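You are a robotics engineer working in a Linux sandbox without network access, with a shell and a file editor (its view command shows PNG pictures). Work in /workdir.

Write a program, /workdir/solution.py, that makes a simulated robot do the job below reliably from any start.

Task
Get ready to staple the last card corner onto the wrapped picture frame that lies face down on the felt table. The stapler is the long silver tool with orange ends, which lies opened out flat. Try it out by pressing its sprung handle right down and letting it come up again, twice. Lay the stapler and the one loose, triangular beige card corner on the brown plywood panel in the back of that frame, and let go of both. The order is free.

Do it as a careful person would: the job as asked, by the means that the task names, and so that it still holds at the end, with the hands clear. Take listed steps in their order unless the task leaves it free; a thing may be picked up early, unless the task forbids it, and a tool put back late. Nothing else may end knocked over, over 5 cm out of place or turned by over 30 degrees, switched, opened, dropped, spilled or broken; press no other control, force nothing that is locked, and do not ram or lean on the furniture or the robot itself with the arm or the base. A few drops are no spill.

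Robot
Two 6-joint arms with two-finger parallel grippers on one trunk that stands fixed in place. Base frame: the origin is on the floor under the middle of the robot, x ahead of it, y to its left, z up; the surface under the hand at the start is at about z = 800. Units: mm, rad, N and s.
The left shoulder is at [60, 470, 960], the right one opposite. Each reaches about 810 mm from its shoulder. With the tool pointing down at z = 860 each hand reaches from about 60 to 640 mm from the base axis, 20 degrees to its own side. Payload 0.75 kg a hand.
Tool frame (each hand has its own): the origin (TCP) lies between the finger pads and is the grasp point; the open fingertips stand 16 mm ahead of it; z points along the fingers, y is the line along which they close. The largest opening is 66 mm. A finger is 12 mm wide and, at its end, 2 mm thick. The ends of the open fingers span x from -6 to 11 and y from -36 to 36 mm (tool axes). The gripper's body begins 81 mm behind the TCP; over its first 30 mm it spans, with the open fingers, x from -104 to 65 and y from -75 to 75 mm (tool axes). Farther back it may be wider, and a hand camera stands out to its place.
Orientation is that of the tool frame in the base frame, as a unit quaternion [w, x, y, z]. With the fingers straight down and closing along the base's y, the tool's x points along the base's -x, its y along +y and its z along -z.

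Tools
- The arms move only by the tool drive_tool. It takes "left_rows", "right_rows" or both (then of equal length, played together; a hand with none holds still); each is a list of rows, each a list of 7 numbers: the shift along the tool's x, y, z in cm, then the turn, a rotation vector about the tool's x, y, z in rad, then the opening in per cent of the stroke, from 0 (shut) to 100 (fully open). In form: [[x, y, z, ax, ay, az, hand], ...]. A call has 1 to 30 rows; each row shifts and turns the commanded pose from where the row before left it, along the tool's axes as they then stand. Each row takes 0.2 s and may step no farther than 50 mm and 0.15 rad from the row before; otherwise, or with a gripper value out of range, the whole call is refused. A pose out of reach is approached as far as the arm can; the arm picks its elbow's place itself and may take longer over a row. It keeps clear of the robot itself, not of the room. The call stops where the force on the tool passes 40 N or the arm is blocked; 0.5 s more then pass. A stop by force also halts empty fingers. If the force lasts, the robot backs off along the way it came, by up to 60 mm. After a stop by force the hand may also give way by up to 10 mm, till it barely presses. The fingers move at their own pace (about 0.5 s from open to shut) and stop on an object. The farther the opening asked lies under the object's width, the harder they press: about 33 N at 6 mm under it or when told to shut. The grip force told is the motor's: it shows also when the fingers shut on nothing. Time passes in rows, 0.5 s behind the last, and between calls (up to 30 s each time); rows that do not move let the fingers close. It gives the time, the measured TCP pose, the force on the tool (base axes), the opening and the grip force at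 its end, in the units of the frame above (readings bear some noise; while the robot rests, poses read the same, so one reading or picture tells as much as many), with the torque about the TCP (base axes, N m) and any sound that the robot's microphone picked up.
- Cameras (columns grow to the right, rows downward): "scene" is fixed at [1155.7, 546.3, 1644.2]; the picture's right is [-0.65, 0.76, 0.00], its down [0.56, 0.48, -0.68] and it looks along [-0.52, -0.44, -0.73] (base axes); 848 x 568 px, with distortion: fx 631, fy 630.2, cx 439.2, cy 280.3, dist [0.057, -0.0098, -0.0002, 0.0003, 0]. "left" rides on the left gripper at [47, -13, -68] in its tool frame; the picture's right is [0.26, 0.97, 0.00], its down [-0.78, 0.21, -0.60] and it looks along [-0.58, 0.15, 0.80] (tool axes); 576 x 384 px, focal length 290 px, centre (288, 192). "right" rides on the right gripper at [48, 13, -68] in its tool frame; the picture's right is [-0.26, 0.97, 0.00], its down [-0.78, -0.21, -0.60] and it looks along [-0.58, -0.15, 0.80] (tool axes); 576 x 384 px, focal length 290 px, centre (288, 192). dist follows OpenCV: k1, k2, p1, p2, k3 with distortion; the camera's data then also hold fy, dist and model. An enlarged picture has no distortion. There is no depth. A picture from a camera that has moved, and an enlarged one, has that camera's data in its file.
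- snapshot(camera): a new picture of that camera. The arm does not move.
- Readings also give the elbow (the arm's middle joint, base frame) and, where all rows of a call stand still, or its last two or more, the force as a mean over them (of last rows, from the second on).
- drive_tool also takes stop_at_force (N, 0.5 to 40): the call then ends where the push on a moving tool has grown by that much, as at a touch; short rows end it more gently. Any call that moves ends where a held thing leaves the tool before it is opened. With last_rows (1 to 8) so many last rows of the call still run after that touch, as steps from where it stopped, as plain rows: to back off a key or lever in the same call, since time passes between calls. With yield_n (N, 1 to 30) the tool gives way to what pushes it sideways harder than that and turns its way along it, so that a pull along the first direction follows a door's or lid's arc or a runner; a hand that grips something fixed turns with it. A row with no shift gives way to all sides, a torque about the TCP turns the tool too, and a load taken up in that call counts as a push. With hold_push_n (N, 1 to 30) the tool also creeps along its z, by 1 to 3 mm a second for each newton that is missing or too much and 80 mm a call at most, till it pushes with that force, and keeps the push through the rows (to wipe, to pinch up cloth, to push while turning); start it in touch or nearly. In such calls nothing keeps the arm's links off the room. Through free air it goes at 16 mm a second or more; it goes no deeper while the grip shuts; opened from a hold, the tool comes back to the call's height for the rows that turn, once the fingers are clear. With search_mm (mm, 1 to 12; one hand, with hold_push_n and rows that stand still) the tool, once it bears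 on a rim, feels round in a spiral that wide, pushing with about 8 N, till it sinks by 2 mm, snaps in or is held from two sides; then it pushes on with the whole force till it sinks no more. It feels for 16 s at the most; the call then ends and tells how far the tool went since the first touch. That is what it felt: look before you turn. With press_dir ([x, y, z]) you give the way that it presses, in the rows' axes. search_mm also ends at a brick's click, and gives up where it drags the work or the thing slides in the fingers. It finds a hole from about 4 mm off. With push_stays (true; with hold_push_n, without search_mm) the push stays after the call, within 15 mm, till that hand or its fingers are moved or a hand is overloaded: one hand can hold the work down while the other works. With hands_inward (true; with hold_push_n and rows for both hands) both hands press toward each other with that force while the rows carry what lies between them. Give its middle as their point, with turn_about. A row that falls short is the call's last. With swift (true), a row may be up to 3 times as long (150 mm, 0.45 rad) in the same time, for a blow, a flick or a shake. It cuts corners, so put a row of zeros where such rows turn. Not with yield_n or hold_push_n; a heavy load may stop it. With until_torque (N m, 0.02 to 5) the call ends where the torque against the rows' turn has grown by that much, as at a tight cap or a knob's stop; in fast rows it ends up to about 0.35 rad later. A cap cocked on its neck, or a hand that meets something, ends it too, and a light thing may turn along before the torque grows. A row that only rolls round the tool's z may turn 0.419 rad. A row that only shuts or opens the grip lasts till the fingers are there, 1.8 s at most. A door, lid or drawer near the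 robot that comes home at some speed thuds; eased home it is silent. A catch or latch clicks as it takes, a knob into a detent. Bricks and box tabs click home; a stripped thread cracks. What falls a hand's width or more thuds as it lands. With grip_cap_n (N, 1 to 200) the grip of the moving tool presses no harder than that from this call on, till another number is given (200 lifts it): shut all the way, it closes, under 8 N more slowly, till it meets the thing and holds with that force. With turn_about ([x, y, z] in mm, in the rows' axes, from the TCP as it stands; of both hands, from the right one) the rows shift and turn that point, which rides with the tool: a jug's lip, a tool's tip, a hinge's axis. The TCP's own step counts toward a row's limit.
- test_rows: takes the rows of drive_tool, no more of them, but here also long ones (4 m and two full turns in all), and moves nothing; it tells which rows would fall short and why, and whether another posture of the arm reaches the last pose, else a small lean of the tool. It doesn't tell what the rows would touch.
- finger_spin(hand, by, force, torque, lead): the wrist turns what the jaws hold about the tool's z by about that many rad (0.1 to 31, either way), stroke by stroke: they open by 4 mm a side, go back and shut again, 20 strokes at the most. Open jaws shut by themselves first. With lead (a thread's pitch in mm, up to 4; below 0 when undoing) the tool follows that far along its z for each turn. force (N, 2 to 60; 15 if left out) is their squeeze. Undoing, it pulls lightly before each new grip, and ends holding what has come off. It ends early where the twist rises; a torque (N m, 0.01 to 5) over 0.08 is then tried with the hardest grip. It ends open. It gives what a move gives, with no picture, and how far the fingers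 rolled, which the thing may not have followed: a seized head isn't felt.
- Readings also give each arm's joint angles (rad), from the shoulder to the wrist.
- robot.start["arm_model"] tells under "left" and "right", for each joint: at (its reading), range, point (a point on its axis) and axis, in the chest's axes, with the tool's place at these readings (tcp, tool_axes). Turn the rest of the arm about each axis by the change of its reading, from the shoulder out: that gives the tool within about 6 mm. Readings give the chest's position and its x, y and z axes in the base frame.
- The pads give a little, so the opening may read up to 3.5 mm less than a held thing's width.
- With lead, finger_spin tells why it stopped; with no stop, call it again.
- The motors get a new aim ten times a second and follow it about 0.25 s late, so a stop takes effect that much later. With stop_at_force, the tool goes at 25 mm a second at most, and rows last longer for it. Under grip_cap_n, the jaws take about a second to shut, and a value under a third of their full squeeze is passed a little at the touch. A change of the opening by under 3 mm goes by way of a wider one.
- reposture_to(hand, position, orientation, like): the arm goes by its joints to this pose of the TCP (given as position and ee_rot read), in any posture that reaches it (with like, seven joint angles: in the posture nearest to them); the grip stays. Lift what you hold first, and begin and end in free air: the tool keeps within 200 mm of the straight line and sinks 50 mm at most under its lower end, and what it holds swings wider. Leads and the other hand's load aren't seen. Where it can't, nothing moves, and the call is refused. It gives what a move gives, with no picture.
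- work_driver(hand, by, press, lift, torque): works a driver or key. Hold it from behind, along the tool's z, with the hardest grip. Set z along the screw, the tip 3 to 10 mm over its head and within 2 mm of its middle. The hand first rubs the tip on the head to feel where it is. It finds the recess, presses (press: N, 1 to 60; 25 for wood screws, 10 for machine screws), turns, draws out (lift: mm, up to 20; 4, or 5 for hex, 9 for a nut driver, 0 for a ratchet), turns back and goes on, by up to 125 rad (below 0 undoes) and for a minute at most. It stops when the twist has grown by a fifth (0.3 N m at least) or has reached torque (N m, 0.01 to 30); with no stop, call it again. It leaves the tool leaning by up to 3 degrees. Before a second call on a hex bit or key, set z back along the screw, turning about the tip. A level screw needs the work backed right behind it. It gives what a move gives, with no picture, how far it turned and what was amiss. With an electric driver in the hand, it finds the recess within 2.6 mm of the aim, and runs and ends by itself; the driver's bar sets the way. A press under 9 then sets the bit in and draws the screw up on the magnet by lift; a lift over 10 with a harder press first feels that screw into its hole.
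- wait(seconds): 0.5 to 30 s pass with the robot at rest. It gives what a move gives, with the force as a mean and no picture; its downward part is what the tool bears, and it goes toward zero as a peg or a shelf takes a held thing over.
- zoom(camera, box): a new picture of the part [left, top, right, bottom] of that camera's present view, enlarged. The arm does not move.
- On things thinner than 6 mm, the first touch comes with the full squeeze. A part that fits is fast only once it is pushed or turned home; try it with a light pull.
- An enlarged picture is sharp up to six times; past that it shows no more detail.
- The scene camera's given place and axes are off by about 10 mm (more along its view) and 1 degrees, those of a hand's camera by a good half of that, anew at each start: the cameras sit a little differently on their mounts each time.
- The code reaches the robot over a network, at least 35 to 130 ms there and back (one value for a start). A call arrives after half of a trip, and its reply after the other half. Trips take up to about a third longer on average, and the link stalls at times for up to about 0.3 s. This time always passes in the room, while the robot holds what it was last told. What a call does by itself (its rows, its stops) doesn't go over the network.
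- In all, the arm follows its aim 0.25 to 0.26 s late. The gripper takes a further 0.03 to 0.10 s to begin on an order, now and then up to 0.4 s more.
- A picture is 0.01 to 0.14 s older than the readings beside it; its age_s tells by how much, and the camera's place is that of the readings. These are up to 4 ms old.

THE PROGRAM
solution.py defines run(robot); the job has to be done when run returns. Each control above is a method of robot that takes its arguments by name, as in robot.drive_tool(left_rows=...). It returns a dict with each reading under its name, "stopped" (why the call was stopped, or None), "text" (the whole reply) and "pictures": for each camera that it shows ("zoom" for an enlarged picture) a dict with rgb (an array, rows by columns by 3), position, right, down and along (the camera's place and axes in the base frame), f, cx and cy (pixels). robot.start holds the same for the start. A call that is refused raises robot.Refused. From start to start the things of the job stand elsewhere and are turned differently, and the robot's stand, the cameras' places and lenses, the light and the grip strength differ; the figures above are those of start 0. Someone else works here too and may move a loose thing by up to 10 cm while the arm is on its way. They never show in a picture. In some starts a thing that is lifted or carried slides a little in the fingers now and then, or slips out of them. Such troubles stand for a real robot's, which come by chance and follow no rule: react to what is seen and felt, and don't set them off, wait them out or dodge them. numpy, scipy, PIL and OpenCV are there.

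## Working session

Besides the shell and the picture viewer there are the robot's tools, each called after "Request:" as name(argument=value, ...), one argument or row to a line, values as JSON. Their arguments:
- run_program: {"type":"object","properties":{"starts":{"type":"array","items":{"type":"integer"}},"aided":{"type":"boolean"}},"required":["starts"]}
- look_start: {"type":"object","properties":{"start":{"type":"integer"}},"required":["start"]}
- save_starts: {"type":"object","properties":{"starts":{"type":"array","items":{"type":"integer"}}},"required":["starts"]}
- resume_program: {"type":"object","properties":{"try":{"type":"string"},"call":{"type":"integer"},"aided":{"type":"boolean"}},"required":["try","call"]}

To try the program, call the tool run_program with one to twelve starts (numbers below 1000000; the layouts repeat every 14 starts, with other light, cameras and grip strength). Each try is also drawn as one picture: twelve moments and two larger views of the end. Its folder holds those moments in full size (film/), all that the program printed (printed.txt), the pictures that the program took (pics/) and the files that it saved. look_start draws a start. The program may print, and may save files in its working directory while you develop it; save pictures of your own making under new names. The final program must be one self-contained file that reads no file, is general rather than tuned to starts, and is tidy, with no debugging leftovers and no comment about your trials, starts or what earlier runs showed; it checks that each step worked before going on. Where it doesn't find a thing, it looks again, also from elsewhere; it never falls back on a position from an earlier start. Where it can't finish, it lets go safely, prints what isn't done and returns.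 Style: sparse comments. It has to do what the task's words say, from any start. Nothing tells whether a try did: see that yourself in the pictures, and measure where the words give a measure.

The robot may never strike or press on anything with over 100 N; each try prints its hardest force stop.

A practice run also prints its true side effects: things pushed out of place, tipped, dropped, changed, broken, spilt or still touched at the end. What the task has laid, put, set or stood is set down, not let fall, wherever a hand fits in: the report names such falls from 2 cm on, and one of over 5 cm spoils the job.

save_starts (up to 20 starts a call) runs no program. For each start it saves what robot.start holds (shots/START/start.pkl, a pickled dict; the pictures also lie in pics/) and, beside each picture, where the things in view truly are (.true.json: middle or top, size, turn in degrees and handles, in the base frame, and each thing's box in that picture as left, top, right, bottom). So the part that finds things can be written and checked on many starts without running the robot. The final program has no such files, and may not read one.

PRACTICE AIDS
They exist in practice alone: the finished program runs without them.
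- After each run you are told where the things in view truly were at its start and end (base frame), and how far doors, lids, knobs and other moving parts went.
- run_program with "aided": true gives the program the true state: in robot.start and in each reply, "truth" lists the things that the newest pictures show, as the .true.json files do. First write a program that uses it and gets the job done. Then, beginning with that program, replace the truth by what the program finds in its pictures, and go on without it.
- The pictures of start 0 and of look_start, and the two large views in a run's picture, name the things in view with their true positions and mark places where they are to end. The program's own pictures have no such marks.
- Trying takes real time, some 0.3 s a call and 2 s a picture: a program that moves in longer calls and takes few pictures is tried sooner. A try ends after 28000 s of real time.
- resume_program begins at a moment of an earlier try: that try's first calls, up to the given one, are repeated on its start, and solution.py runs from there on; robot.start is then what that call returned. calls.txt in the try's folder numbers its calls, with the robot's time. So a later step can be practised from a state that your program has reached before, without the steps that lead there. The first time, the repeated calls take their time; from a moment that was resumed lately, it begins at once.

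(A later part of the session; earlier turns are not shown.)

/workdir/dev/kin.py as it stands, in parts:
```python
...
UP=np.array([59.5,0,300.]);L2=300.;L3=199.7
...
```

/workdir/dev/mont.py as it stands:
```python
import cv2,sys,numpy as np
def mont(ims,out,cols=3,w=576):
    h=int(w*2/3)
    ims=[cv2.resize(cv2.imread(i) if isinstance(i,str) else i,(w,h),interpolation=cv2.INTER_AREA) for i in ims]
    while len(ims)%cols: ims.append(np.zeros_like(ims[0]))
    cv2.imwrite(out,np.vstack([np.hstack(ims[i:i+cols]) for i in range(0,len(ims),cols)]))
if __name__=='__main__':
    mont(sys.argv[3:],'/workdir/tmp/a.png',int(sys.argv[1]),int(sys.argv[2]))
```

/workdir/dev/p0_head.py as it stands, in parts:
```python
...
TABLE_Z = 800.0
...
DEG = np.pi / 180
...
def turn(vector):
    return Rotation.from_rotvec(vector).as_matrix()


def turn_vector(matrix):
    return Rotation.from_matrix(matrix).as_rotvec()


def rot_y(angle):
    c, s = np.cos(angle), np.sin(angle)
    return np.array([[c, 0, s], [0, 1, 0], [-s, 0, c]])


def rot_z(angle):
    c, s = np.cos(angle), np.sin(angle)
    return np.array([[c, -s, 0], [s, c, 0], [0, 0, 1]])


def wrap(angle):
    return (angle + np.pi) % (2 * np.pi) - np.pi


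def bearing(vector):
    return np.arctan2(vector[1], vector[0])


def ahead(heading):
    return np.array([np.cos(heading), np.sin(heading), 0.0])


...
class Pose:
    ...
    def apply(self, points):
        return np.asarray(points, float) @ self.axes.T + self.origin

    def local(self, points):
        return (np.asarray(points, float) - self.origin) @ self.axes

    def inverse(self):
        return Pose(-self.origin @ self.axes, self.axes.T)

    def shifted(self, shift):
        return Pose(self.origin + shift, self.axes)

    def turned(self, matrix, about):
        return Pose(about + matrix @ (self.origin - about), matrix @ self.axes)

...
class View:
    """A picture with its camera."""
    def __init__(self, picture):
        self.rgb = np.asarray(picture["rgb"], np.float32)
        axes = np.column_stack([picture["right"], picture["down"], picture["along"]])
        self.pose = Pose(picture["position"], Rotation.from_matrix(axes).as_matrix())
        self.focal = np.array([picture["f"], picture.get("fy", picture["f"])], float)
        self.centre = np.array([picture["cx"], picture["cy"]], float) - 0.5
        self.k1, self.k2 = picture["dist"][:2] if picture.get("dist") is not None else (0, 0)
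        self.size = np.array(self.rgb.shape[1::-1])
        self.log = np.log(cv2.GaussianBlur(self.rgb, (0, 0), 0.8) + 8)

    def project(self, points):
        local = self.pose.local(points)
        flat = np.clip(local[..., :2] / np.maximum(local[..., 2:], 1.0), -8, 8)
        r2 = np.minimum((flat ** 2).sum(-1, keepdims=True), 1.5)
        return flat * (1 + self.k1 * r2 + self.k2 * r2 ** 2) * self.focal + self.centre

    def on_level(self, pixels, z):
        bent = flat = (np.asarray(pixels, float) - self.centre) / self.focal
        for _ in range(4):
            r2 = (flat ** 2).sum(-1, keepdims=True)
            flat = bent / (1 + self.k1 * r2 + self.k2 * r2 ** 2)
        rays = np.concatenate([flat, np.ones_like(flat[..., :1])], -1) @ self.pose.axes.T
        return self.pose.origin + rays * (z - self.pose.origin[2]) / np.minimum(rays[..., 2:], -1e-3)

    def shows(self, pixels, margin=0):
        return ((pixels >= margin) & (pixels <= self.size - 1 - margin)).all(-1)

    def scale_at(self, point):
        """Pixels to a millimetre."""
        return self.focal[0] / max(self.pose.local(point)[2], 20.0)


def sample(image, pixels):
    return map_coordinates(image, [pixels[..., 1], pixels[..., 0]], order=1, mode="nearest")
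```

View /workdir/tmp/a.png

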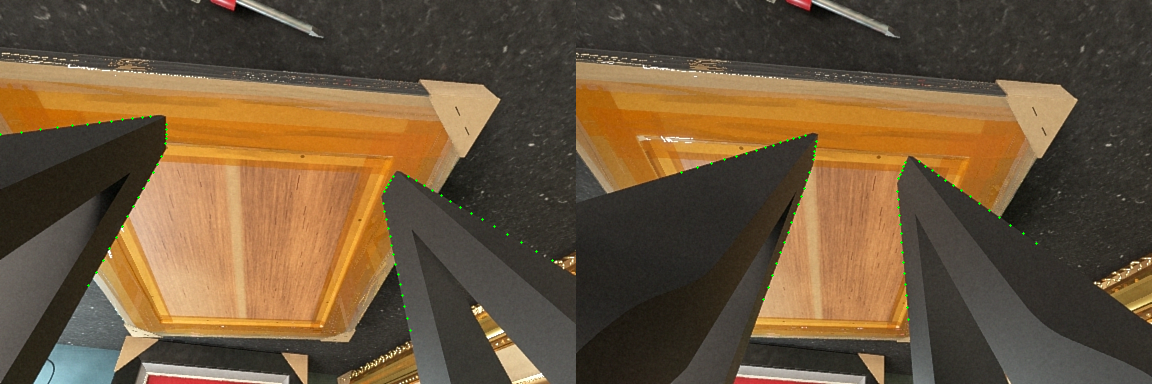

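```bash
cd /workdir; cat > dev/p1_shapes.py <<'EOF'


# ---------------------------------------------------------------- shapes (convex parts, mm)

def box(centre, size, radius=0.0, slope=0.0):
    octant = np.array([v for v in itertools.product(range(4), repeat=3) if sum(v) == 3], float)
    octant = octant / np.linalg.norm(octant, axis=1, keepdims=True) if radius else np.zeros((1, 3))
    corner = np.array(size) / 2 - radius + octant * radius
    points = np.vstack([corner * signs for signs in itertools.product((-1, 1), repeat=3)])
    return points @ rot_y(-slope).T + centre


# Stapler: origin on the table under the hinge, x toward the handle's orange cap.
CAP = box([73, 0, 24.5], [24, 21.5, 7.4], 2.9, 8 * DEG)
TOE = box([-90, 0, 2.2], [9, 21.4, 4.5], 1.4)
CAP_TOP = np.array([72.0, 0.0, 28.3])

# Card corner: origin on the table under the open side's middle, x along that side, y to the apex.
CARD = np.array([[x, y, z] for z in (0, 27.1)
                 for x, y in ((0, 41), (38, 3), (35, 0), (-35, 0), (-38, 3))], float)

# Panel: origin in its middle, x along its long side.
PANEL_HALF = np.array([170.0, 120.0])
PANEL = box([0, 0, 0], [*(2 * PANEL_HALF), 0])
PANEL_Z = TABLE_Z + 21
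FRAME_HALF = np.array([250.0, 200.0])
FRAME_Z = TABLE_Z + 27


def finger_parts(opening, length):
    """The fingers' last stretch, in the tool frame."""
    tip = np.array([[-1.4, 0, 16], [8.4, 0, 16], [8.4, 1.9, 16]])
    slope = np.array([[-0.365, 0.1, -1], [0.203, 0.1, -1], [0.203, 0.425, -1]])
    finger = np.vstack([tip, tip + slope * length]) + [0, opening / 2, 0]
    return [finger, finger * [1, -1, 1]]
EOF
cat > dev/p2_vision.py <<'EOF'


# ---------------------------------------------------------------- colours

def ramp(value, low, high):
    return np.clip((value - low) / (high - low), 0, 1).astype(np.float32)


def colour_cast(view):
    """The tint that this camera gives to the grey felt."""
    tint = (view.log[..., :2] - view.log[..., 1:]).reshape(-1, 2)
    light = view.rgb.mean(-1).ravel()
    tint, cast = tint[(light > 25) & (light < 140)], np.zeros(2)
    for radius in (0.2, 0.12, 0.1):
        grey = tint[np.abs(tint - cast).max(1) < radius]
        cast = np.median(grey, 0) if len(grey) else cast
    return cast


class Colours:
    """Maps from 0 to 1 of how much each pixel looks like a material."""

    def __init__(self, view, cast):
        self.red = view.log[..., 0] - view.log[..., 1] - cast[0]
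        self.yellow = view.log[..., 1] - view.log[..., 2] - cast[1]
        self.warm = ramp(self.red + self.yellow, 0.14, 0.3)
        self.orange = ramp(self.red, 0.15, 0.3) * ramp(self.yellow - 0.3 * self.red, -0.1, 0.05)
        self.beige = self.warm * ramp(self.yellow - self.red, -0.03, 0.05)
        self.tape = ramp(self.yellow - self.red, 0.12, 0.3) * ramp(self.yellow, 0.4, 0.55)
        self.plywood = ramp(self.red, 0.1, 0.2) * (1 - self.tape)


# ---------------------------------------------------------------- matching shapes to pictures

def silhouette(corners, shape):
    mask = np.zeros(shape, np.uint8)
    for pixels in corners:
        hull = cv2.convexHull(np.round(pixels * 8).astype(np.int32))
        cv2.fillConvexPoly(mask, hull, 1, shift=3)
    return mask


def grown(mask, pixels):
    return cv2.dilate(mask, cv2.getStructuringElement(cv2.MORPH_ELLIPSE, (2 * pixels + 1,) * 2))


def match(view, inside, outside, parts, poses, radius, detail=28, ring=3):
    """Slide each pose's silhouette by up to radius pixels: (value, pose, pixel shift) of the best.

    It should cover high values of inside and be ringed by high values of outside."""
    drawn = [[view.project(pose.apply(part)) for part in parts] for pose in poses]
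    spans = np.array([[np.vstack(d).min(0), np.vstack(d).max(0)] for d in drawn])
    step = max(1.0, np.median((spans[:, 1] - spans[:, 0]).max(1)) / detail)
    slack = int(np.ceil(radius / step))
    origin = spans[:, 0].min(0) - (slack + ring + 2) * step
    columns, rows = ((spans[:, 1].max(0) - origin) / step).astype(int) + slack + ring + 4
    grid = origin + step * np.stack(np.meshgrid(np.arange(columns), np.arange(rows)), -1)
    seen = view.shows(grid) & (sample(view.hidden, grid) == 0)
    maps = [np.where(seen, sample(image, grid), 0.5).astype(np.float32) for image in (inside, outside)]
    best = (-1.0, poses[0], np.zeros(2))
    for pose, corners, span in zip(poses, drawn, spans):
        low, high = ((span - origin) / step).astype(int) + [[-ring - 1], [ring + 2]]
        body = silhouette([(c - origin) / step - low for c in corners], tuple(high - low)[::-1])
        window = np.s_[low[1] - slack:high[1] + slack, low[0] - slack:high[0] + slack]
        value = sum(cv2.matchTemplate(image[window], (mask / max(mask.sum(), 1)).astype(np.float32), cv2.TM_CCORR)
                    for image, mask in zip(maps, (body, grown(body, ring) - body))) - 1
        _, top, _, at = cv2.minMaxLoc(value)
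        if top > best[0]:
            best = (top, pose, (np.array(at) - slack) * step)
    return best


def slid(view, pose, parts, shift):
    """The pose moved on its level so that its picture shifts by these pixels."""
    middle = pose.apply(np.vstack(parts).mean(0))
    return pose.shifted(view.on_level(view.project(middle) + shift, middle[2]) - middle)


def outline(view, parts, pose, count=120):
    """Model points along the silhouette, with their outward directions in the picture."""
    points, normals = [], []
    for part in parts:
        pixels = view.project(pose.apply(part))
        hull = cv2.convexHull(pixels.astype(np.float32), returnPoints=False).ravel()
        after = np.roll(hull, -1)
        sides = pixels[after] - pixels[hull]
        lengths = np.linalg.norm(sides, axis=1) + 1e-9
        ends = np.cumsum(lengths)
        along = (np.arange(count // len(parts)) + 0.5) / (count // len(parts)) * ends[-1]
        side = np.searchsorted(ends, along)
        rest = ((ends[side] - along) / lengths[side])[:, None]
        points.append(part[hull[side]] * rest + part[after[side]] * (1 - rest))
        normals.append(sides[side, ::-1] * [1, -1] / lengths[side, None])
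    return np.vstack(points), np.vstack(normals)


def edge_offsets(view, score, pixels, normals, reach):
    """How far along each normal the score falls off, and by how much."""
    half = int(np.clip(reach / 2, 5, 8))
    steps = np.arange(-2 * reach - half, 2 * reach + half + 1) / 2
    sums = np.cumsum(sample(score, pixels[:, None] + steps[:, None] * normals[:, None]), 1)
    fall = (2 * sums[:, half:-half] - sums[:, :-2 * half] - sums[:, 2 * half:]) / half
    places = steps[half:-half] + 0.25
    best = (fall * (1 - 0.3 * (places / reach) ** 2)).argmax(1)
    offsets = places[best]

    # The exact place is where the colour is half way from the inner to the outer one.
    fine = offsets[:, None] + np.linspace(-2.5, 2.5, 11)
    line = pixels[:, None] + fine[..., None] * normals[:, None]
    colour = np.stack([sample(view.rgb[..., c], line) for c in range(3)], -1)
    outer = colour[:, -2:].mean(1, keepdims=True)
    span = colour[:, :2].mean(1, keepdims=True) - outer
    contrast = (span ** 2).sum(-1)
    share = np.clip(((colour - outer) * span).sum(-1) / (contrast + 1e-6), 0, 1)
    offsets = offsets + np.where(contrast[:, 0] > 400, (share.mean(1) - 0.5) * 5.5, 0)
    return offsets, fall[np.arange(len(best)), best]


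def fit(view, score, parts, pose, spread, reaches, keep=None):
    """Fit the silhouette to the edges: (pose, share of its seen outline that fits, share seen).

    spread tells how far the pose may be off: mm along, then degrees about x, y and z."""
    spread = np.array(spread, float) * [1, 1, 1, DEG, DEG, DEG]
    middle = pose.apply(np.vstack(parts).mean(0))

    def moved(change):
        return pose.turned(turn(change[3:] * spread[3:]), middle).shifted(change[:3] * spread[:3])

    change = np.zeros(6)
    for reach in reaches:
        points, normals = outline(view, parts, moved(change))
        pixels = view.project(moved(change).apply(points))
        seen = view.shows(pixels, 3) & (sample(view.hidden, pixels) == 0)
        if keep:
            seen &= keep(points)
        offsets, fall = edge_offsets(view, score, pixels, normals, reach)
        slopes = np.column_stack([((view.project(moved(change + d).apply(points)) - pixels) * normals).sum(1)
                                  for d in np.eye(6) * 1e-3]) * 1e3
        tolerance, step = max(0.8, reach / 3), np.zeros(6)
        for widen in (3, 2, 1, 1):
            misfit = (offsets - slopes @ step) / (tolerance * widen)
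            weights = seen * ramp(fall, 0.15, 0.45) / (1 + misfit ** 2) ** 2 / (1 + tolerance) ** 2
            step = np.linalg.solve(slopes.T * weights @ slopes + np.eye(6), slopes.T @ (weights * offsets) - change)
        change = change + step
    close = np.abs(offsets - slopes @ step) < max(1.5, 0.8 * view.scale_at(middle))
    return moved(change), (seen & close & (fall > 0.25)).sum() / max(seen.sum(), 1), seen.mean()
EOF
sed -i 's/^        self.log = np.log(cv2.GaussianBlur(self.rgb, (0, 0), 0.8) + 8)$/&\n        self.hidden = np.zeros(self.rgb.shape[:2], np.uint8)/' dev/p0_head.py
cat > dev/p3_find.py <<'EOF'


def lying(x, y, z, yaw):
    return Pose([x, y, z], rot_z(yaw))


def guess_panel(view, colours):
    """The panel as a brown rectangle ringed by yellow tape: (value, pose)."""
    cell, centre = 6.0, np.array([750.0, 100.0, PANEL_Z])
    ticks = np.arange(-750, 751, cell)
    grid = np.stack(np.meshgrid(ticks, ticks, [0.0]), -1)[:, :, 0]
    body = np.pad(np.ones(np.round(2 * PANEL_HALF[::-1] / cell).astype(int), np.float32), 5)
    best = (-1.0, None)
    for yaw in np.arange(-90, 90, 3) * DEG:
        plane = Pose(centre, rot_z(yaw))
        pixels = view.project(plane.apply(grid))
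        value = sum(cv2.filter2D(np.where(view.shows(pixels), sample(image, pixels), 0.4), -1, mask / mask.sum())
                    for image, mask in ((colours.plywood, body), (colours.tape, 1 - body))) - 1
        _, top, _, (column, row) = cv2.minMaxLoc(value)
        if top > best[0]:
            best = (top, Pose(plane.apply(grid[row, column]), plane.axes))
    return best


def guess_stapler(view, colours):
    """Pairs of orange spots of the right sizes and distance, likeliest first."""
    _, _, stats, centres = cv2.connectedComponentsWithStats((colours.orange > 0.5).astype(np.uint8))
    caps = view.on_level(centres, TABLE_Z + CAP[:, 2].mean())
    toes = view.on_level(centres, TABLE_Z + TOE[:, 2].mean())
    areas = stats[:, 4] / np.array([view.scale_at(p) for p in caps]) ** 2
    spots = [i for i in range(1, len(areas)) if 60 < areas[i] < 1500 and np.hypot(*caps[i, :2]) < 1000]
    guesses = []
    for cap, toe in itertools.permutations(spots, 2):
        line = (caps[cap] - toes[toe])[:2]
        stretch = np.linalg.norm(line) / (CAP[:, 0].mean() - TOE[:, 0].mean())
        if 0.85 < stretch < 1.15 and areas[cap] > areas[toe]:
            between = np.linspace(centres[cap], centres[toe], 30)[6:-4]
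            misfit = (abs(np.log(stretch)) * 8 + abs(np.log(areas[cap] / 680)) + abs(np.log(areas[toe] / 300))
                      + 3 * sample(colours.warm, between).mean())
            hinge = (caps[cap] + toes[toe]) / 2 - ahead(bearing(line)) * (CAP[:, 0].mean() + TOE[:, 0].mean()) / 2
            guesses.append((misfit, lying(*hinge[:2], TABLE_Z, bearing(line))))
    return [pose for misfit, pose in sorted(guesses, key=lambda g: g[0]) if misfit < 3]


def guess_card(view, colours):
    guesses = []
    for x, y in itertools.product(range(200, 801, 100), range(-400, 701, 100)):
        middle = np.array([x, y, TABLE_Z + 13])
        pixel, radius = view.project(middle), 75 * view.scale_at(middle)
        if not view.shows(pixel, -radius):
            continue
        poses = [lying(x, y, TABLE_Z, yaw) @ lying(0, -15, 0, 0) for yaw in np.arange(0, 360, 15) * DEG]
        value, pose, shift = match(view, colours.beige, 1 - colours.warm, [CARD], poses, radius)
        guesses.append((value, slid(view, pose, [CARD], shift)))
    apart = []
    for value, pose in sorted(guesses, key=lambda g: -g[0]):
        if value > 0.45 and all(np.linalg.norm(pose.origin - other.origin) > 35 for _, other in apart):
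            apart.append((value, pose))
    return apart
EOF
cat > dev/t1.py <<'EOF'
import pickle,json,time,sys
exec(''.join(open(f'dev/{n}.py').read() for n in ('p0_head','p1_shapes','p2_vision','p3_find')))
np.set_printoptions(precision=0,suppress=True,linewidth=200)
for s in range(20):
    d=pickle.load(open(f'shots/{s}/start.pkl','rb'));T={x['name']:x for x in json.load(open(f'shots/{s}/pics/000_scene.true.json'))['things']}
    v=View(d['pictures']['scene']);c=Colours(v,colour_cast(v));t0=time.time()
    val,P=guess_panel(v,c);P,q,se=fit(v,1-c.tape,[PANEL],P,(15,15,10,.8,.8,3),(8,5,3,3));t1=time.time()
    g=guess_stapler(v,c);k=guess_card(v,c)
    print(s,'panel %.2f %.2f %.2f'%(val,q,se),P.origin-T['frame back']['top'],'%.1f'%(P.yaw/DEG-17),'| st',len(g),(g[0].origin-T['stapler handle']['pivot'])[:2] if g else None,round(wrap(g[0].yaw-T['stapler']['yaw']*DEG)/DEG) if g else None,'| card',[round(a,2) for a,_ in k[:4]],(k[0][1].origin-T['card corner']['centre'])[:2],round(wrap(k[0][1].yaw-T['card corner']['yaw']*DEG)/DEG),'%.1f %.1f'%(t1-t0,time.time()-t1))
EOF
python3 dev/t1.py
```

```text
0 panel 0.60 0.80 0.74 [-17.  -1.   1.] -0.2 | st 1 [-28.  -8.] 1 | card [0.81, 0.6, 0.59, 0.49] [-32.   1.] 141 2.0 0.9
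1 panel 0.65 0.81 0.79 [ -9. -25. -20.] -0.7 | st 1 [ -6. -12.] 0 | card [0.76, 0.6, 0.55] [-14. -14.] 134 2.0 1.1
2 panel 0.93 0.99 1.00 [ -5.   1. -13.] -0.4 | st 1 [ 1. -9.] -1 | card [0.78, 0.63, 0.47, 0.46] [-1. -7.] 128 1.8 1.1
3 panel 0.95 1.00 1.00 [ 8. 15. -5.] -0.6 | st 1 [ 1. 11.] 0 | card [0.68, 0.63, 0.56, 0.48] [-14.  16.] 130 1.9 1.1
4 panel 0.90 0.80 1.00 [ 19.  17. -12.] -0.0 | st 2 [15.  1.] -1 | card [0.65, 0.6, 0.58, 0.53] [16.  1.] 132 1.9 1.0
5 panel 0.68 1.00 0.67 [ 12.   6. -10.] 0.7 | st 4 [13.  1.] 0 | card [0.78, 0.6, 0.5, 0.48] [14.  4.] 134 1.7 1.0
6 panel 0.95 0.92 1.00 [ -5.  15. -18.] -2.1 | st 1 [-9. 14.] -1 | card [0.61, 0.59, 0.55, 0.53] [-11.  29.] 134 1.7 1.0
7 panel 0.88 0.82 1.00 [-13.   5. -12.] 0.3 | st 1 [-12.   1.] 0 | card [0.76, 0.59, 0.58, 0.56] [-8.  4.] 134 1.5 0.7
8 panel 0.93 0.99 1.00 [-6. 16.  3.] 0.5 | st 1 [-13.   5.] 2 | card [0.78, 0.63] [-11.  -3.] 135 1.3 0.8
9 panel 0.93 1.00 1.00 [ -3.  -9. -21.] -0.4 | st 2 [  5. -14.] 0 | card [0.75, 0.64, 0.57, 0.48] [  5. -10.] 135 1.5 1.0
10 panel 0.94 0.99 1.00 [ 18.   9. -16.] -0.7 | st 1 [23.  9.] -2 | card [0.74, 0.6, 0.58, 0.54] [22. 13.] 140 1.6 1.0
11 panel 0.91 0.80 1.00 [  6. -20. -12.] -1.5 | st 1 [ 19. -20.] -2 | card [0.8, 0.59, 0.58, 0.54] [ 16. -18.] 128 1.6 0.7
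12 panel 0.89 0.97 1.00 [-12.  -3. -29.] 0.2 | st 1 [ 13. -40.] 0 | card [0.66, 0.62, 0.49, 0.48] [ 242. -167.] 14 1.2 0.8
13 panel 0.75 0.91 0.78 [-2. 16. -1.] -1.3 | st 2 [-0. 23.] -1 | card [0.8, 0.57, 0.55, 0.5] [-6. 26.] 142 1.3 0.8
14 panel 0.94 0.97 1.00 [-12.  31. -18.] -0.9 | st 1 [-24.  22.] -2 | card [0.8, 0.59, 0.57, 0.56] [-22.  30.] 141 1.3 0.7
15 panel 0.93 0.89 1.00 [ 11.  18. -13.] -1.3 | st 1 [18. 23.] -1 | card [0.72, 0.61, 0.53, 0.48] [13. 24.] 134 1.6 1.0
16 panel 0.67 0.95 0.73 [ -4.  11. -14.] 0.4 | st 1 [-0.  9.] 1 | card [0.65, 0.6, 0.53, 0.46] [-11.  15.] 128 1.5 0.8
17 panel 0.86 0.69 1.00 [ -6. -13. -10.] -1.0 | st 1 [ 10. -14.] 0 | card [0.66, 0.53, 0.51, 0.51] [ 1. -2.] 130 1.3 0.7
18 panel 0.93 0.97 1.00 [-7. 14. -2.] 0.6 | st 1 [-15.  -2.] 0 | card [0.67, 0.59, 0.58, 0.52] [-21.  -5.] 132 1.3 0.7
19 panel 0.91 0.97 1.00 [ -8. -22. -28.] -0.2 | st 1 [ -7. -39.] -2 | card [0.81, 0.59, 0.51, 0.49] [ -2. -40.] 134 1.5 1.1
```

```bash
cd /workdir; cat > dev/lib.py <<'EOF'
import pickle,json,time,sys,glob
sys.path.insert(0,'/workdir/dev')
from mont import mont
from kin import pose as rpose
exec(''.join(open(f).read() for f in sorted(glob.glob('/workdir/dev/p[0-9]_*.py'))))
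np.set_printoptions(precision=1,suppress=True,linewidth=200)
def draw(v,parts,P,img=None,crop=True,col=(0,255,0)):
    im=(v.rgb[:,:,::-1] if img is None else np.dstack([img*255]*3)).astype(np.uint8).copy()
    u=v.project(P.apply(outline(v,parts,P)[0]))
    c=(u.min(0)+u.max(0))/2;h=max(np.ptp(u[:,0])/1.5,np.ptp(u[:,1]))*.65+6
    if not crop: c=v.size/2;h=v.size[1]/2
    k=192/h;M=np.array([[k,0,288-k*c[0]],[0,k,192-k*c[1]]]);im=cv2.warpAffine(im,M,(576,384))
    for p in u@M[:,:2].T+M[:,2]: cv2.circle(im,tuple(np.clip(p,-999,9999).round().astype(int).tolist()),2,col,-1)
    return im
EOF
cat > dev/t2.py <<'EOF'
from lib import *
ims=[]
for s in (1,2,3,4,5,6,7,9):
    d=pickle.load(open(f'shots/{s}/start.pkl','rb'));cast={k:colour_cast(View(p)) for k,p in d['pictures'].items()}
    L=pickle.load(open(f'runs/004_start{s}/log.pkl','rb'));T=L[0][1]
    for l in L:
        if l[0]=='zc':
            v=View(l[1]);c=Colours(v,cast['scene']);o=T['card corner']['centre']
            poses=[lying(*o[:2],800,y)@lying(0,-15,0,0) for y in np.arange(0,360,10)*DEG]
            val,P,sh=match(v,c.beige,1-c.warm,[CARD],poses,60*v.scale_at(o),40);P=slid(v,P,[CARD],sh)
            P,q,se=fit(v,c.beige,[CARD],P,(8,8,8,.8,.8,8),(14,8,4,3))
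            print(s,'card %.2f %.2f'%(val,q),P.origin-o,round(wrap(P.yaw-(T['card corner']['yaw']+135)*DEG)/DEG,1));ims+=[draw(v,[CARD],P),draw(v,[CARD],P,c.beige)]
        if l[0]=='zs':
            v=View(l[1]);c=Colours(v,cast['scene']);g=guess_stapler(v,c)
            P,q,se=fit(v,c.orange,[CAP,TOE],g[0],(8,8,8,.8,.8,4),(10,6,4,3))
            print(s,'stap %.2f'%q,P.origin-T['stapler handle']['pivot'],round(wrap(P.yaw-T['stapler']['yaw']*DEG)/DEG,1),end=' | ');ims+=[draw(v,[CAP,TOE],P)]
mont(ims,'tmp/a.png',6,290)
EOF
python3 dev/t2.py
```

```text
Traceback (most recent call last):
  File "/workdir/dev/t2.py", line 15, in <module>
    P,q,se=fit(v,c.orange,[CAP,TOE],g[0],(8,8,8,.8,.8,4),(10,6,4,3))
                                    ~^^^
IndexError: list index out of range
```

View /workdir/tmp/a.png

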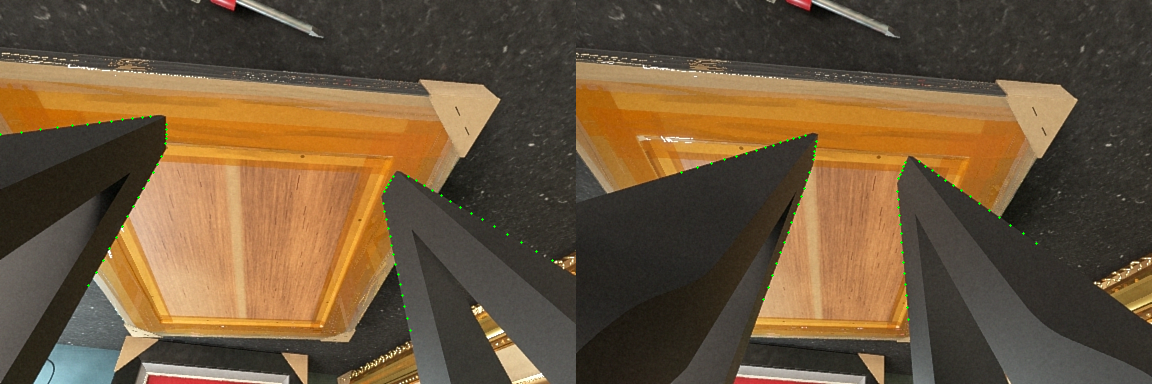

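```bash
cd /workdir; sed -i 's/^            P,q,se=fit(v,c.orange/            if not g: ims.append(v.rgb[:,:,::-1].astype(np.uint8));continue\n&/' dev/t2.py; python3 dev/t2.py
```

```text
1 card 0.80 0.93 [ -8.3  -8.7 -10.4] -0.2
2 stap 0.82 [-0.3 -8.4 -9.6] -0.3 | 2 card 0.59 0.61 [  5.3 -10.7  -7.4] 0.4
3 stap 0.99 [ 7.   9.3 -0.7] -0.5 | 3 card 0.35 0.38 [-84.4 -30.7 -13.6] 144.8
4 stap 1.00 [ 12.8   3.7 -11.6] -1.2 | 4 card 0.68 0.86 [ 16.8  -1.5 -12.6] -0.8
5 stap 0.20 [-78.9 -52.   -7.4] -112.2 | 5 card 0.46 0.27 [ 12.8  52.2 -13.7] 68.8
6 stap 1.00 [-7.4 12.8 -6.8] -1.3 | 6 card 0.43 0.50 [ -8.9  25.4 -12.8] -1.3
7 stap 1.00 [ -8.5   9.7 -19.1] -0.8 | 7 card 0.73 0.62 [ -7.    8.8 -20.2] -0.4
9 stap 0.93 [  3.9 -14.3 -11. ] -0.3 | 9 card 0.49 0.60 [  7.7 -13.1 -11.1] 0.5
```

View /workdir/tmp/a.png

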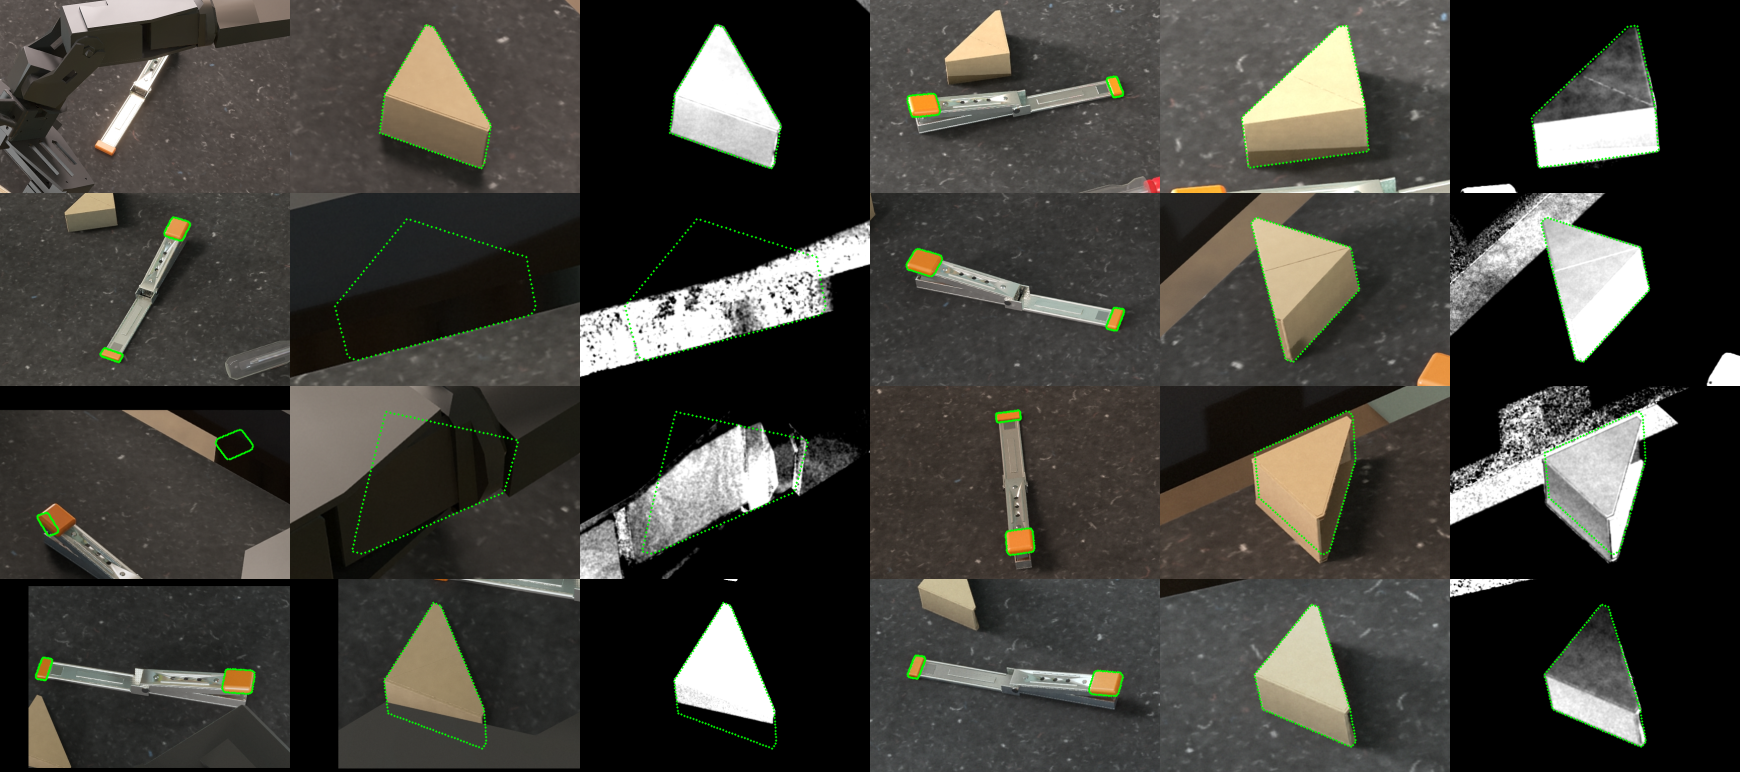

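```bash
cd /workdir; python3 - <<'EOF'
s=open('dev/p2_vision.py').read()
a=s.index('def colour_cast');b=s.index('# ---------------------------------------------------------------- matching')
s=s[:a]+'''class Colours:
    """Maps from 0 to 1 of how much each pixel looks like a material, with the felt taken as grey."""

    def __init__(self, view):
        tint, light = view.log[..., :2] - view.log[..., 1:], view.log.mean(-1)
        cast, level = np.zeros(2), np.log(70)
        for radius in (0.22, 0.14, 0.1):
            felt = (np.abs(tint - cast).max(-1) < radius) & (light > np.log(35)) & (light < np.log(170))
            if felt.mean() > 0.02:
                cast, level = np.median(tint[felt], 0), np.median(light[felt])
        red, yellow = np.moveaxis(tint - cast, -1, 0)
        light = light - level
        self.red, self.yellow, self.light = red, yellow, light
        self.warm = np.maximum(ramp(red + yellow, 0.14, 0.28) * ramp(light, -1.1, -0.8),
                               ramp(red + yellow, 0.06, 0.14) * ramp(light, 0.4, 0.6))
        self.orange = ramp(red, 0.15, 0.3) * ramp(yellow - 0.3 * red, -0.1, 0.05) * ramp(light, -0.7, -0.4)
        self.beige = self.warm * ramp(yellow - red, -0.06, 0.02) * ramp(red, 0.34, 0.24)
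        self.tape = ramp(yellow - red, 0.12, 0.3) * ramp(yellow, 0.4, 0.55)
        self.plywood = ramp(red, 0.1, 0.2) * (1 - self.tape)


'''+s[b:]
a=s.index('    sums = np.cumsum(sample(score');b=s.index('    places = steps')
s=s[:a]+'''    line = pixels[:, None] + steps[:, None] * normals[:, None]
    sums = np.cumsum([sample(image, line) for image in (score, *np.moveaxis(view.log, -1, 0))], -1) / half
    inner, outer = sums[..., half:-half] - sums[..., :-2 * half], sums[..., 2 * half:] - sums[..., half:-half]
    jump = ramp(np.linalg.norm(inner[1:] - outer[1:], axis=0), 0.05, 0.45)
    fall = 0.6 * (inner[0] - outer[0]) + 0.4 * inner[0] * jump
'''+s[b:]
s=s.replace('"""How far along each normal the score falls off, and by how much."""','"""How far along each normal the material ends, and how clear that edge is."""')
s=s.replace('ramp(fall, 0.15, 0.45)','ramp(fall, 0.1, 0.4)').replace('(fall > 0.25)','(fall > 0.18)')
open('dev/p2_vision.py','w').write(s)
EOF
sed -i "s/Colours(v,cast\['scene'\])/Colours(v)/; s/;cast={.*//; s/Colours(v,colour_cast(v))/Colours(v)/" dev/t1.py dev/t2.py; python3 dev/t2.py
cat > dev/t3.py <<'EOF'
from lib import *
ims=[]
for s in (1,2,3,4,5,6,7,9):
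    L=pickle.load(open(f'runs/004_start{s}/log.pkl','rb'));T=L[0][1];mount=None;C=np.eye(3)
    for l in L:
        if l[0] not in('panel','st','cap','card'): continue
        T={**T,**{t['name']:t for t in l[2]}}
        v=View(l[1]);c=Colours(v);tool=Pose(*rpose(l[3],'left'));w=l[3]['left_grip_width']
        if mount is None:
            F=finger_parts(w,30);val,_,sh=match(v,1-c.warm,c.warm,F,[tool],45,120,4)
            P=tool.shifted(v.pose.axes[:,:2]@sh/v.scale_at(tool.origin))
            P,q,se=fit(v,1-c.warm,F,P,(6,6,6,.4,.4,.4),(20,12,6,3,3),keep=lambda p:p[:,2]>-13)
            mount=P.inverse()@v.pose;print(s,'fingers %.2f %.2f'%(val,q),tool.local(P.origin))
        tool=Pose(tool.origin,tool.axes@C);v.pose=tool@mount
        v.hidden=grown(silhouette([v.project(tool.apply(f)) for f in finger_parts(w,62)],v.hidden.shape),5)
        if l[0]=='panel':
            if w<60: continue
            P0=lying(*T['frame back']['top'],17*DEG);parts=[PANEL];sc=c.plywood;out=c.tape
        elif l[0]=='card': P0=lying(*T['card corner']['centre'][:2],800,(T['card corner']['yaw']+135)*DEG)@lying(0,-3,0,0);parts=[CARD];sc=c.beige;out=1-sc
        else: P0=lying(*T['stapler handle']['pivot'][:2],800,T['stapler']['yaw']*DEG);parts=[CAP,TOE];sc=c.orange;out=1-sc
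        val,P,sh=match(v,sc,out,parts,[P0@lying(0,0,0,a*DEG) for a in(-6,-3,0,3,6)],60,60)
        P=P.shifted(v.pose.axes[:,:2]@sh/v.scale_at(P.origin))
        if l[0]=='st':
            g=guess_stapler(v,c);P=g[0] if g else P
        P,q,se=fit(v,sc,parts,P,(15,15,10,2.5,2.5,6),(20,12,6,3,3))
        tilt=turn(np.cross(P.axes[:,2],UP));P1=P.turned(tilt,tool.origin);dy=wrap(P0.yaw-P1.yaw)
        E=rot_z(dy)@tilt
        print('  ',l[0],'%.2f %.2f %.2f'%(val,q,se),P.turned(E,tool.origin).origin-P0.origin,turn_vector(E)/DEG,turn_vector(C@tool.axes.T@E@tool.axes)/DEG)
        if q<.75: ims.append(draw(v,parts,P,crop=False))
mont(ims[:20],'tmp/a.png',5,340)
EOF
python3 dev/t3.py | sed 's/  */ /g'
```

```text
1 card 0.85 0.93 [ -8.4  -8.9 -10.6] -0.2
2 stap 0.84 [ -1.   -8.3 -10.2] -0.3 | 2 card 0.91 1.00 [  5.1 -10.5  -7.6] 0.3
3 stap 0.97 [ 6.9  9.2 -0.8] -0.6 | 3 card 0.60 0.65 [ 1.4  7.4 -9.8] -1.5
4 stap 1.00 [ 12.4   4.1 -12.1] -1.1 | 4 card 0.73 1.00 [ 16.5  -1.3 -12.9] -0.8
5 card 0.48 0.33 [ 85.7  11.4 -14.7] -93.8
6 stap 1.00 [-8.4 13.2 -8. ] -1.3 | 6 card 0.72 0.58 [-4.8 20.3 -9.4] -3.9
7 stap 1.00 [ -8.4   9.9 -19.4] -0.7 | 7 card 0.73 0.62 [ -7.    8.8 -20.3] -0.4
9 stap 0.93 [  3.6 -14.3 -11.4] -0.3 | 9 card 0.91 0.97 [  8.2 -13.2 -10.4] 0.5
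1 fingers 0.34 0.87 [-0.8 -0.4 -2.9]
 panel 0.59 0.96 0.86 [10.3 6. -5.7] [ 3. -3.1 -1.6] [-2.6 -3.3 1.8]
 panel 0.39 0.76 0.74 [-4.7 21.3 4.7] [ 2.1 -1.3 -3.8] [ 0.2 -1.4 4.3]
 panel 0.18 0.51 0.67 [-1.1 -4.8 -7.6] [ 4.4 -1. -4.1] [-1.7 -0.2 5.8]
 st 0.76 0.73 0.78 [-20.7 -0. -7.5] [-0.2 0.1 -4.2] [1.2 0.2 4.1]
 st 0.73 0.95 1.00 [ 3.7 15.2 -8.1] [ 1.3 -3. -5.1] [ 2.9 -3.3 4.2]
 cap 0.61 1.00 0.91 [ 0.1 9.5 -6.6] [ 1.7 -3.2 -4.5] [ 0.7 -3.8 4.3]
 card 0.89 0.99 1.00 [-0.8 -0.8 -0.6] [ 1.3 -2.2 -3.8] [-1.2 1.7 4. ]
 card 0.87 0.93 1.00 [ 4. -2.6 1.4] [ 2. -2.9 -4.2] [-0.4 2.6 4.7]
2 fingers 0.20 0.70 [ 6.6 0.2 -1.5]
 panel 0.75 0.99 0.88 [7.6 1.3 2.9] [-2.1 -1.8 3.1] [ 1.9 -1.7 -3.3]
 panel 0.36 0.77 0.39 [-13.7 -2.1 -0.5] [-3.3 -0.8 2.8] [ 1.6 -0.5 -4.1]
 panel 0.23 0.70 0.59 [-1.5 -2.7 -1.4] [-0.5 -1.3 3.6] [-1.6 -1.4 -3.2]
 st 0.37 0.68 0.59 [-9.5 -2.6 -8.5] [-0.7 -0. 2.6] [-0.7 -0.7 -2.5]
 st 0.21 0.97 0.50 [ -4.5 -16.3 -7.3] [-1. -0.4 5.4] [-3.3 -0.9 -4.3]
 cap 0.08 1.00 0.50 [-1.7 10. 0.7] [0.1 0.1 3.7] [-0.5 0.1 -3.6]
 card 0.73 0.98 1.00 [-2. 8.7 3.3] [-2.4 -0.7 4. ] [ 0.3 -2.3 -4.1]
 card 0.71 0.93 1.00 [-3.4 7.7 -1.2] [-1.9 -0.8 4.4] [-1.4 -2. -4.2]
3 fingers 0.19 0.69 [ 2.4 -1.5 -9.5]
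 panel 0.70 1.00 0.83 [ 7.2 -1.7 2.4] [ 2.6 -2. 2. ] [-2.5 -2.2 -1.8]
 panel 0.42 0.71 0.72 [-4.1 17.7 5.7] [ 3.5 -1.4 2.3] [-4. -1.7 -0.3]
 panel 0.18 0.78 0.64 [-11.5 -0.7 -2.1] [ 3.5 0.8 -0.4] [-2.7 1.4 2.1]
 st 0.81 0.97 1.00 [-3.6 1.6 2.7] [ 0.1 -0.6 1.1] [-0.8 -0.4 -1. ]
 st 0.77 0.78 1.00 [0.3 5.7 2.5] [ 0.4 -0.9 0.2] [-0.9 -0.4 0.3]
 cap 0.68 0.90 0.64 [-3.6 1.2 1.7] [ 0.3 -0.6 1.2] [-0.8 -0.2 -1. ]
 card 0.79 1.00 1.00 [-8. 0.6 2. ] [ 0.1 0.7 -0.1] [0.5 0.5 0. ]
 card 0.85 0.93 1.00 [-0.5 4.5 1.9] [ 0.4 -1. 0.1] [-1. -0.2 0.3]
4 fingers 0.20 0.75 [ 6.1 -0.8 -9.4]
 panel 0.73 0.99 0.90 [10. 1.8 -2.1] [-1.7 -0.3 0.9] [ 1.6 -0.2 -1.1]
 panel 0.37 0.76 0.74 [ 5.7 8.4 -2.1] [-0.6 0.7 1.9] [-0.4 0.7 -1.9]
 panel 0.16 0.80 0.63 [-9.7 -6.8 -6.2] [0. 1.5 0.6] [-0.1 1.5 -0.7]
 st 0.86 0.97 1.00 [ 1. 1.9 -1.6] [-0.9 0.7 1.3] [ 0.4 0.8 -1.4]
 st 0.80 0.94 0.91 [ 1. 1.8 -0.2] [-0.7 0.7 1. ] [-0.1 0.8 -1.2]
 cap 0.61 0.98 0.39 [ 1.3 2.3 -2.3] [-0.3 0.6 0.7] [ 0. 0.6 -0.7]
 card 0.93 0.98 1.00 [ 2.1 2.9 -1.3] [-1.5 0.9 1.7] [ 1.4 -0.3 -1.9]
 card 0.93 0.93 1.00 [ 0.4 2.5 -1.7] [-1.7 1.3 1.8] [ 1.2 -0.1 -2.5]
5 fingers 0.38 0.79 [-4.8 -4. 2.9]
 panel 0.72 0.98 0.81 [ 6.8 1.3 -1.7] [ 0.4 0.6 -2.1] [-0.3 0.5 2.1]
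 panel 0.54 0.34 0.81 [-2.3 18.5 19.6] [ 2. -1.5 4.5] [-3.9 -1.7 -3. ]
 panel 0.18 0.83 0.64 [-13.7 -7.6 1.2] [ 2.6 1.7 -2. ] [-0.9 2.1 2.9]
 st 0.60 0.91 1.00 [ 1.1 -5.2 -0.2] [-0.1 -0. -1.7] [ 0.4 -0.1 1.6]
 st 0.25 0.53 0.78 [ 12.2 -15.9 -0.6] [-1.7 -0.3 2.6] [-1.7 -1.7 -2. ]
 cap 0.08 1.00 0.50 [ -5.6 -12.4 -3.7] [-3. 0.9 -0.4] [ 0.9 -3. 0.2]
 card 0.92 0.97 1.00 [ 1.3 -2.6 0. ] [ 0.1 0.4 -1.6] [0.6 0.1 1.5]
 card 0.91 0.94 1.00 [ 0.7 -1.1 -0.6] [-0.3 0.2 -1.6] [ 0.8 -0.3 1.4]
6 fingers 0.25 0.84 [ 8.1 -4. -5.2]
 panel 0.69 0.94 0.93 [11.3 0.8 -6.4] [-1.3 -0.1 0.9] [ 1.3 -0. -1. ]
 panel 0.32 0.82 0.73 [10.8 5.3 -6.4] [-1. 0.7 1.7] [ 0. 0.8 -1.9]
 panel 0.16 0.58 0.88 [-18.3 -23.9 -54.6] [-1.3 0.9 1.6] [ 0.4 0.6 -2.1]
 st 0.33 0.97 0.72 [ 6.6 -2.7 -1.2] [-0.6 -0.3 2. ] [-0.2 -0.5 -2.1]
 st 0.23 0.59 0.80 [17.2 -5.3 0.5] [-1.1 -1.3 4.5] [-2. -1.5 -4.1]
 cap 0.11 0.00 0.00 [ -8.8 20.6 -14.9] [0. 0. 3.] [-0.5 0. -3. ]
 card 0.91 0.97 1.00 [ 4.3 -0.2 -5.7] [-0.2 0.9 2.5] [ 0.4 0.6 -2.6]
 card 0.87 0.90 1.00 [ 3.4 -4.5 -4.4] [-0.5 0.8 2.8] [-0.4 0.2 -2.9]
7 fingers 0.26 0.89 [ 5.1 -9.3 -7.1]
 panel 0.70 0.97 0.93 [ 11.1 6.3 -10.4] [-1.6 -0.3 4.2] [ 1.2 -0.2 -4.3]
 panel 0.34 0.39 0.57 [-2.1 10. -7.4] [-2.5 0.7 6.7] [-1.2 0.9 -7.1]
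 panel 0.16 0.52 0.83 [-24.3 -19.6 -40.9] [-1.7 -0.4 3.9] [-0.6 -0.8 -4.1]
 st 0.35 1.00 0.75 [10.3 0.8 -4.9] [-1. -0.1 4.5] [-0.4 -0.6 -4.5]
 st 0.21 0.87 0.59 [11.2 -0.9 -4. ] [-0.8 0.2 3.9] [-1.4 -0.2 -3.8]
 cap 0.10 0.90 0.24 [ 8.9 2.3 -6.7] [-0.3 -0.5 5.2] [-0.9 -0.6 -5.1]
 card 0.89 0.95 1.00 [ 6.3 -2.9 -9.6] [0.3 0.8 4.7] [ 0.1 0.2 -4.8]
 card 0.85 0.93 1.00 [ 4.2 -6.1 -9. ] [0.3 1.9 4.5] [-0. 0.2 -4.9]
9 fingers 0.26 0.86 [ 5.6 -2.6 -9.3]
 panel 0.65 0.96 0.88 [11.8 4. -5.7] [-1.3 -1.2 5.1] [ 1. -1.1 -5.2]
 panel 0.22 0.48 0.45 [-11.8 9.7 -8.3] [-1.5 1.4 4.4] [-1. 1.5 -4.5]
 panel 0.19 0.61 0.70 [-14.3 -4.5 -14.3] [-1.2 1.7 4.6] [-1.1 1.5 -4.7]
 st 0.38 0.61 1.00 [ 4.1 -2.8 -5.4] [-0.5 0.2 5.7] [-1.5 -0.5 -5.5]
 st 0.24 0.33 0.82 [ 3.6 -5.6 -4.6] [-0.1 0.1 5. ] [-2.7 -0.1 -4.3]
 cap 0.27 0.00 0.50 [ 17. -20.6 14.4] [0. 0. 0.] [0. 0. 0.]
 card 0.90 0.96 1.00 [ 4.2 8.6 -4.3] [-0.6 0.3 5.3] [-0.3 0.3 -5.4]
 card 0.85 0.93 1.00 [ 6.7 7.1 -4.4] [-2.2 0.8 4.9] [-0.1 0.8 -5.4]
```

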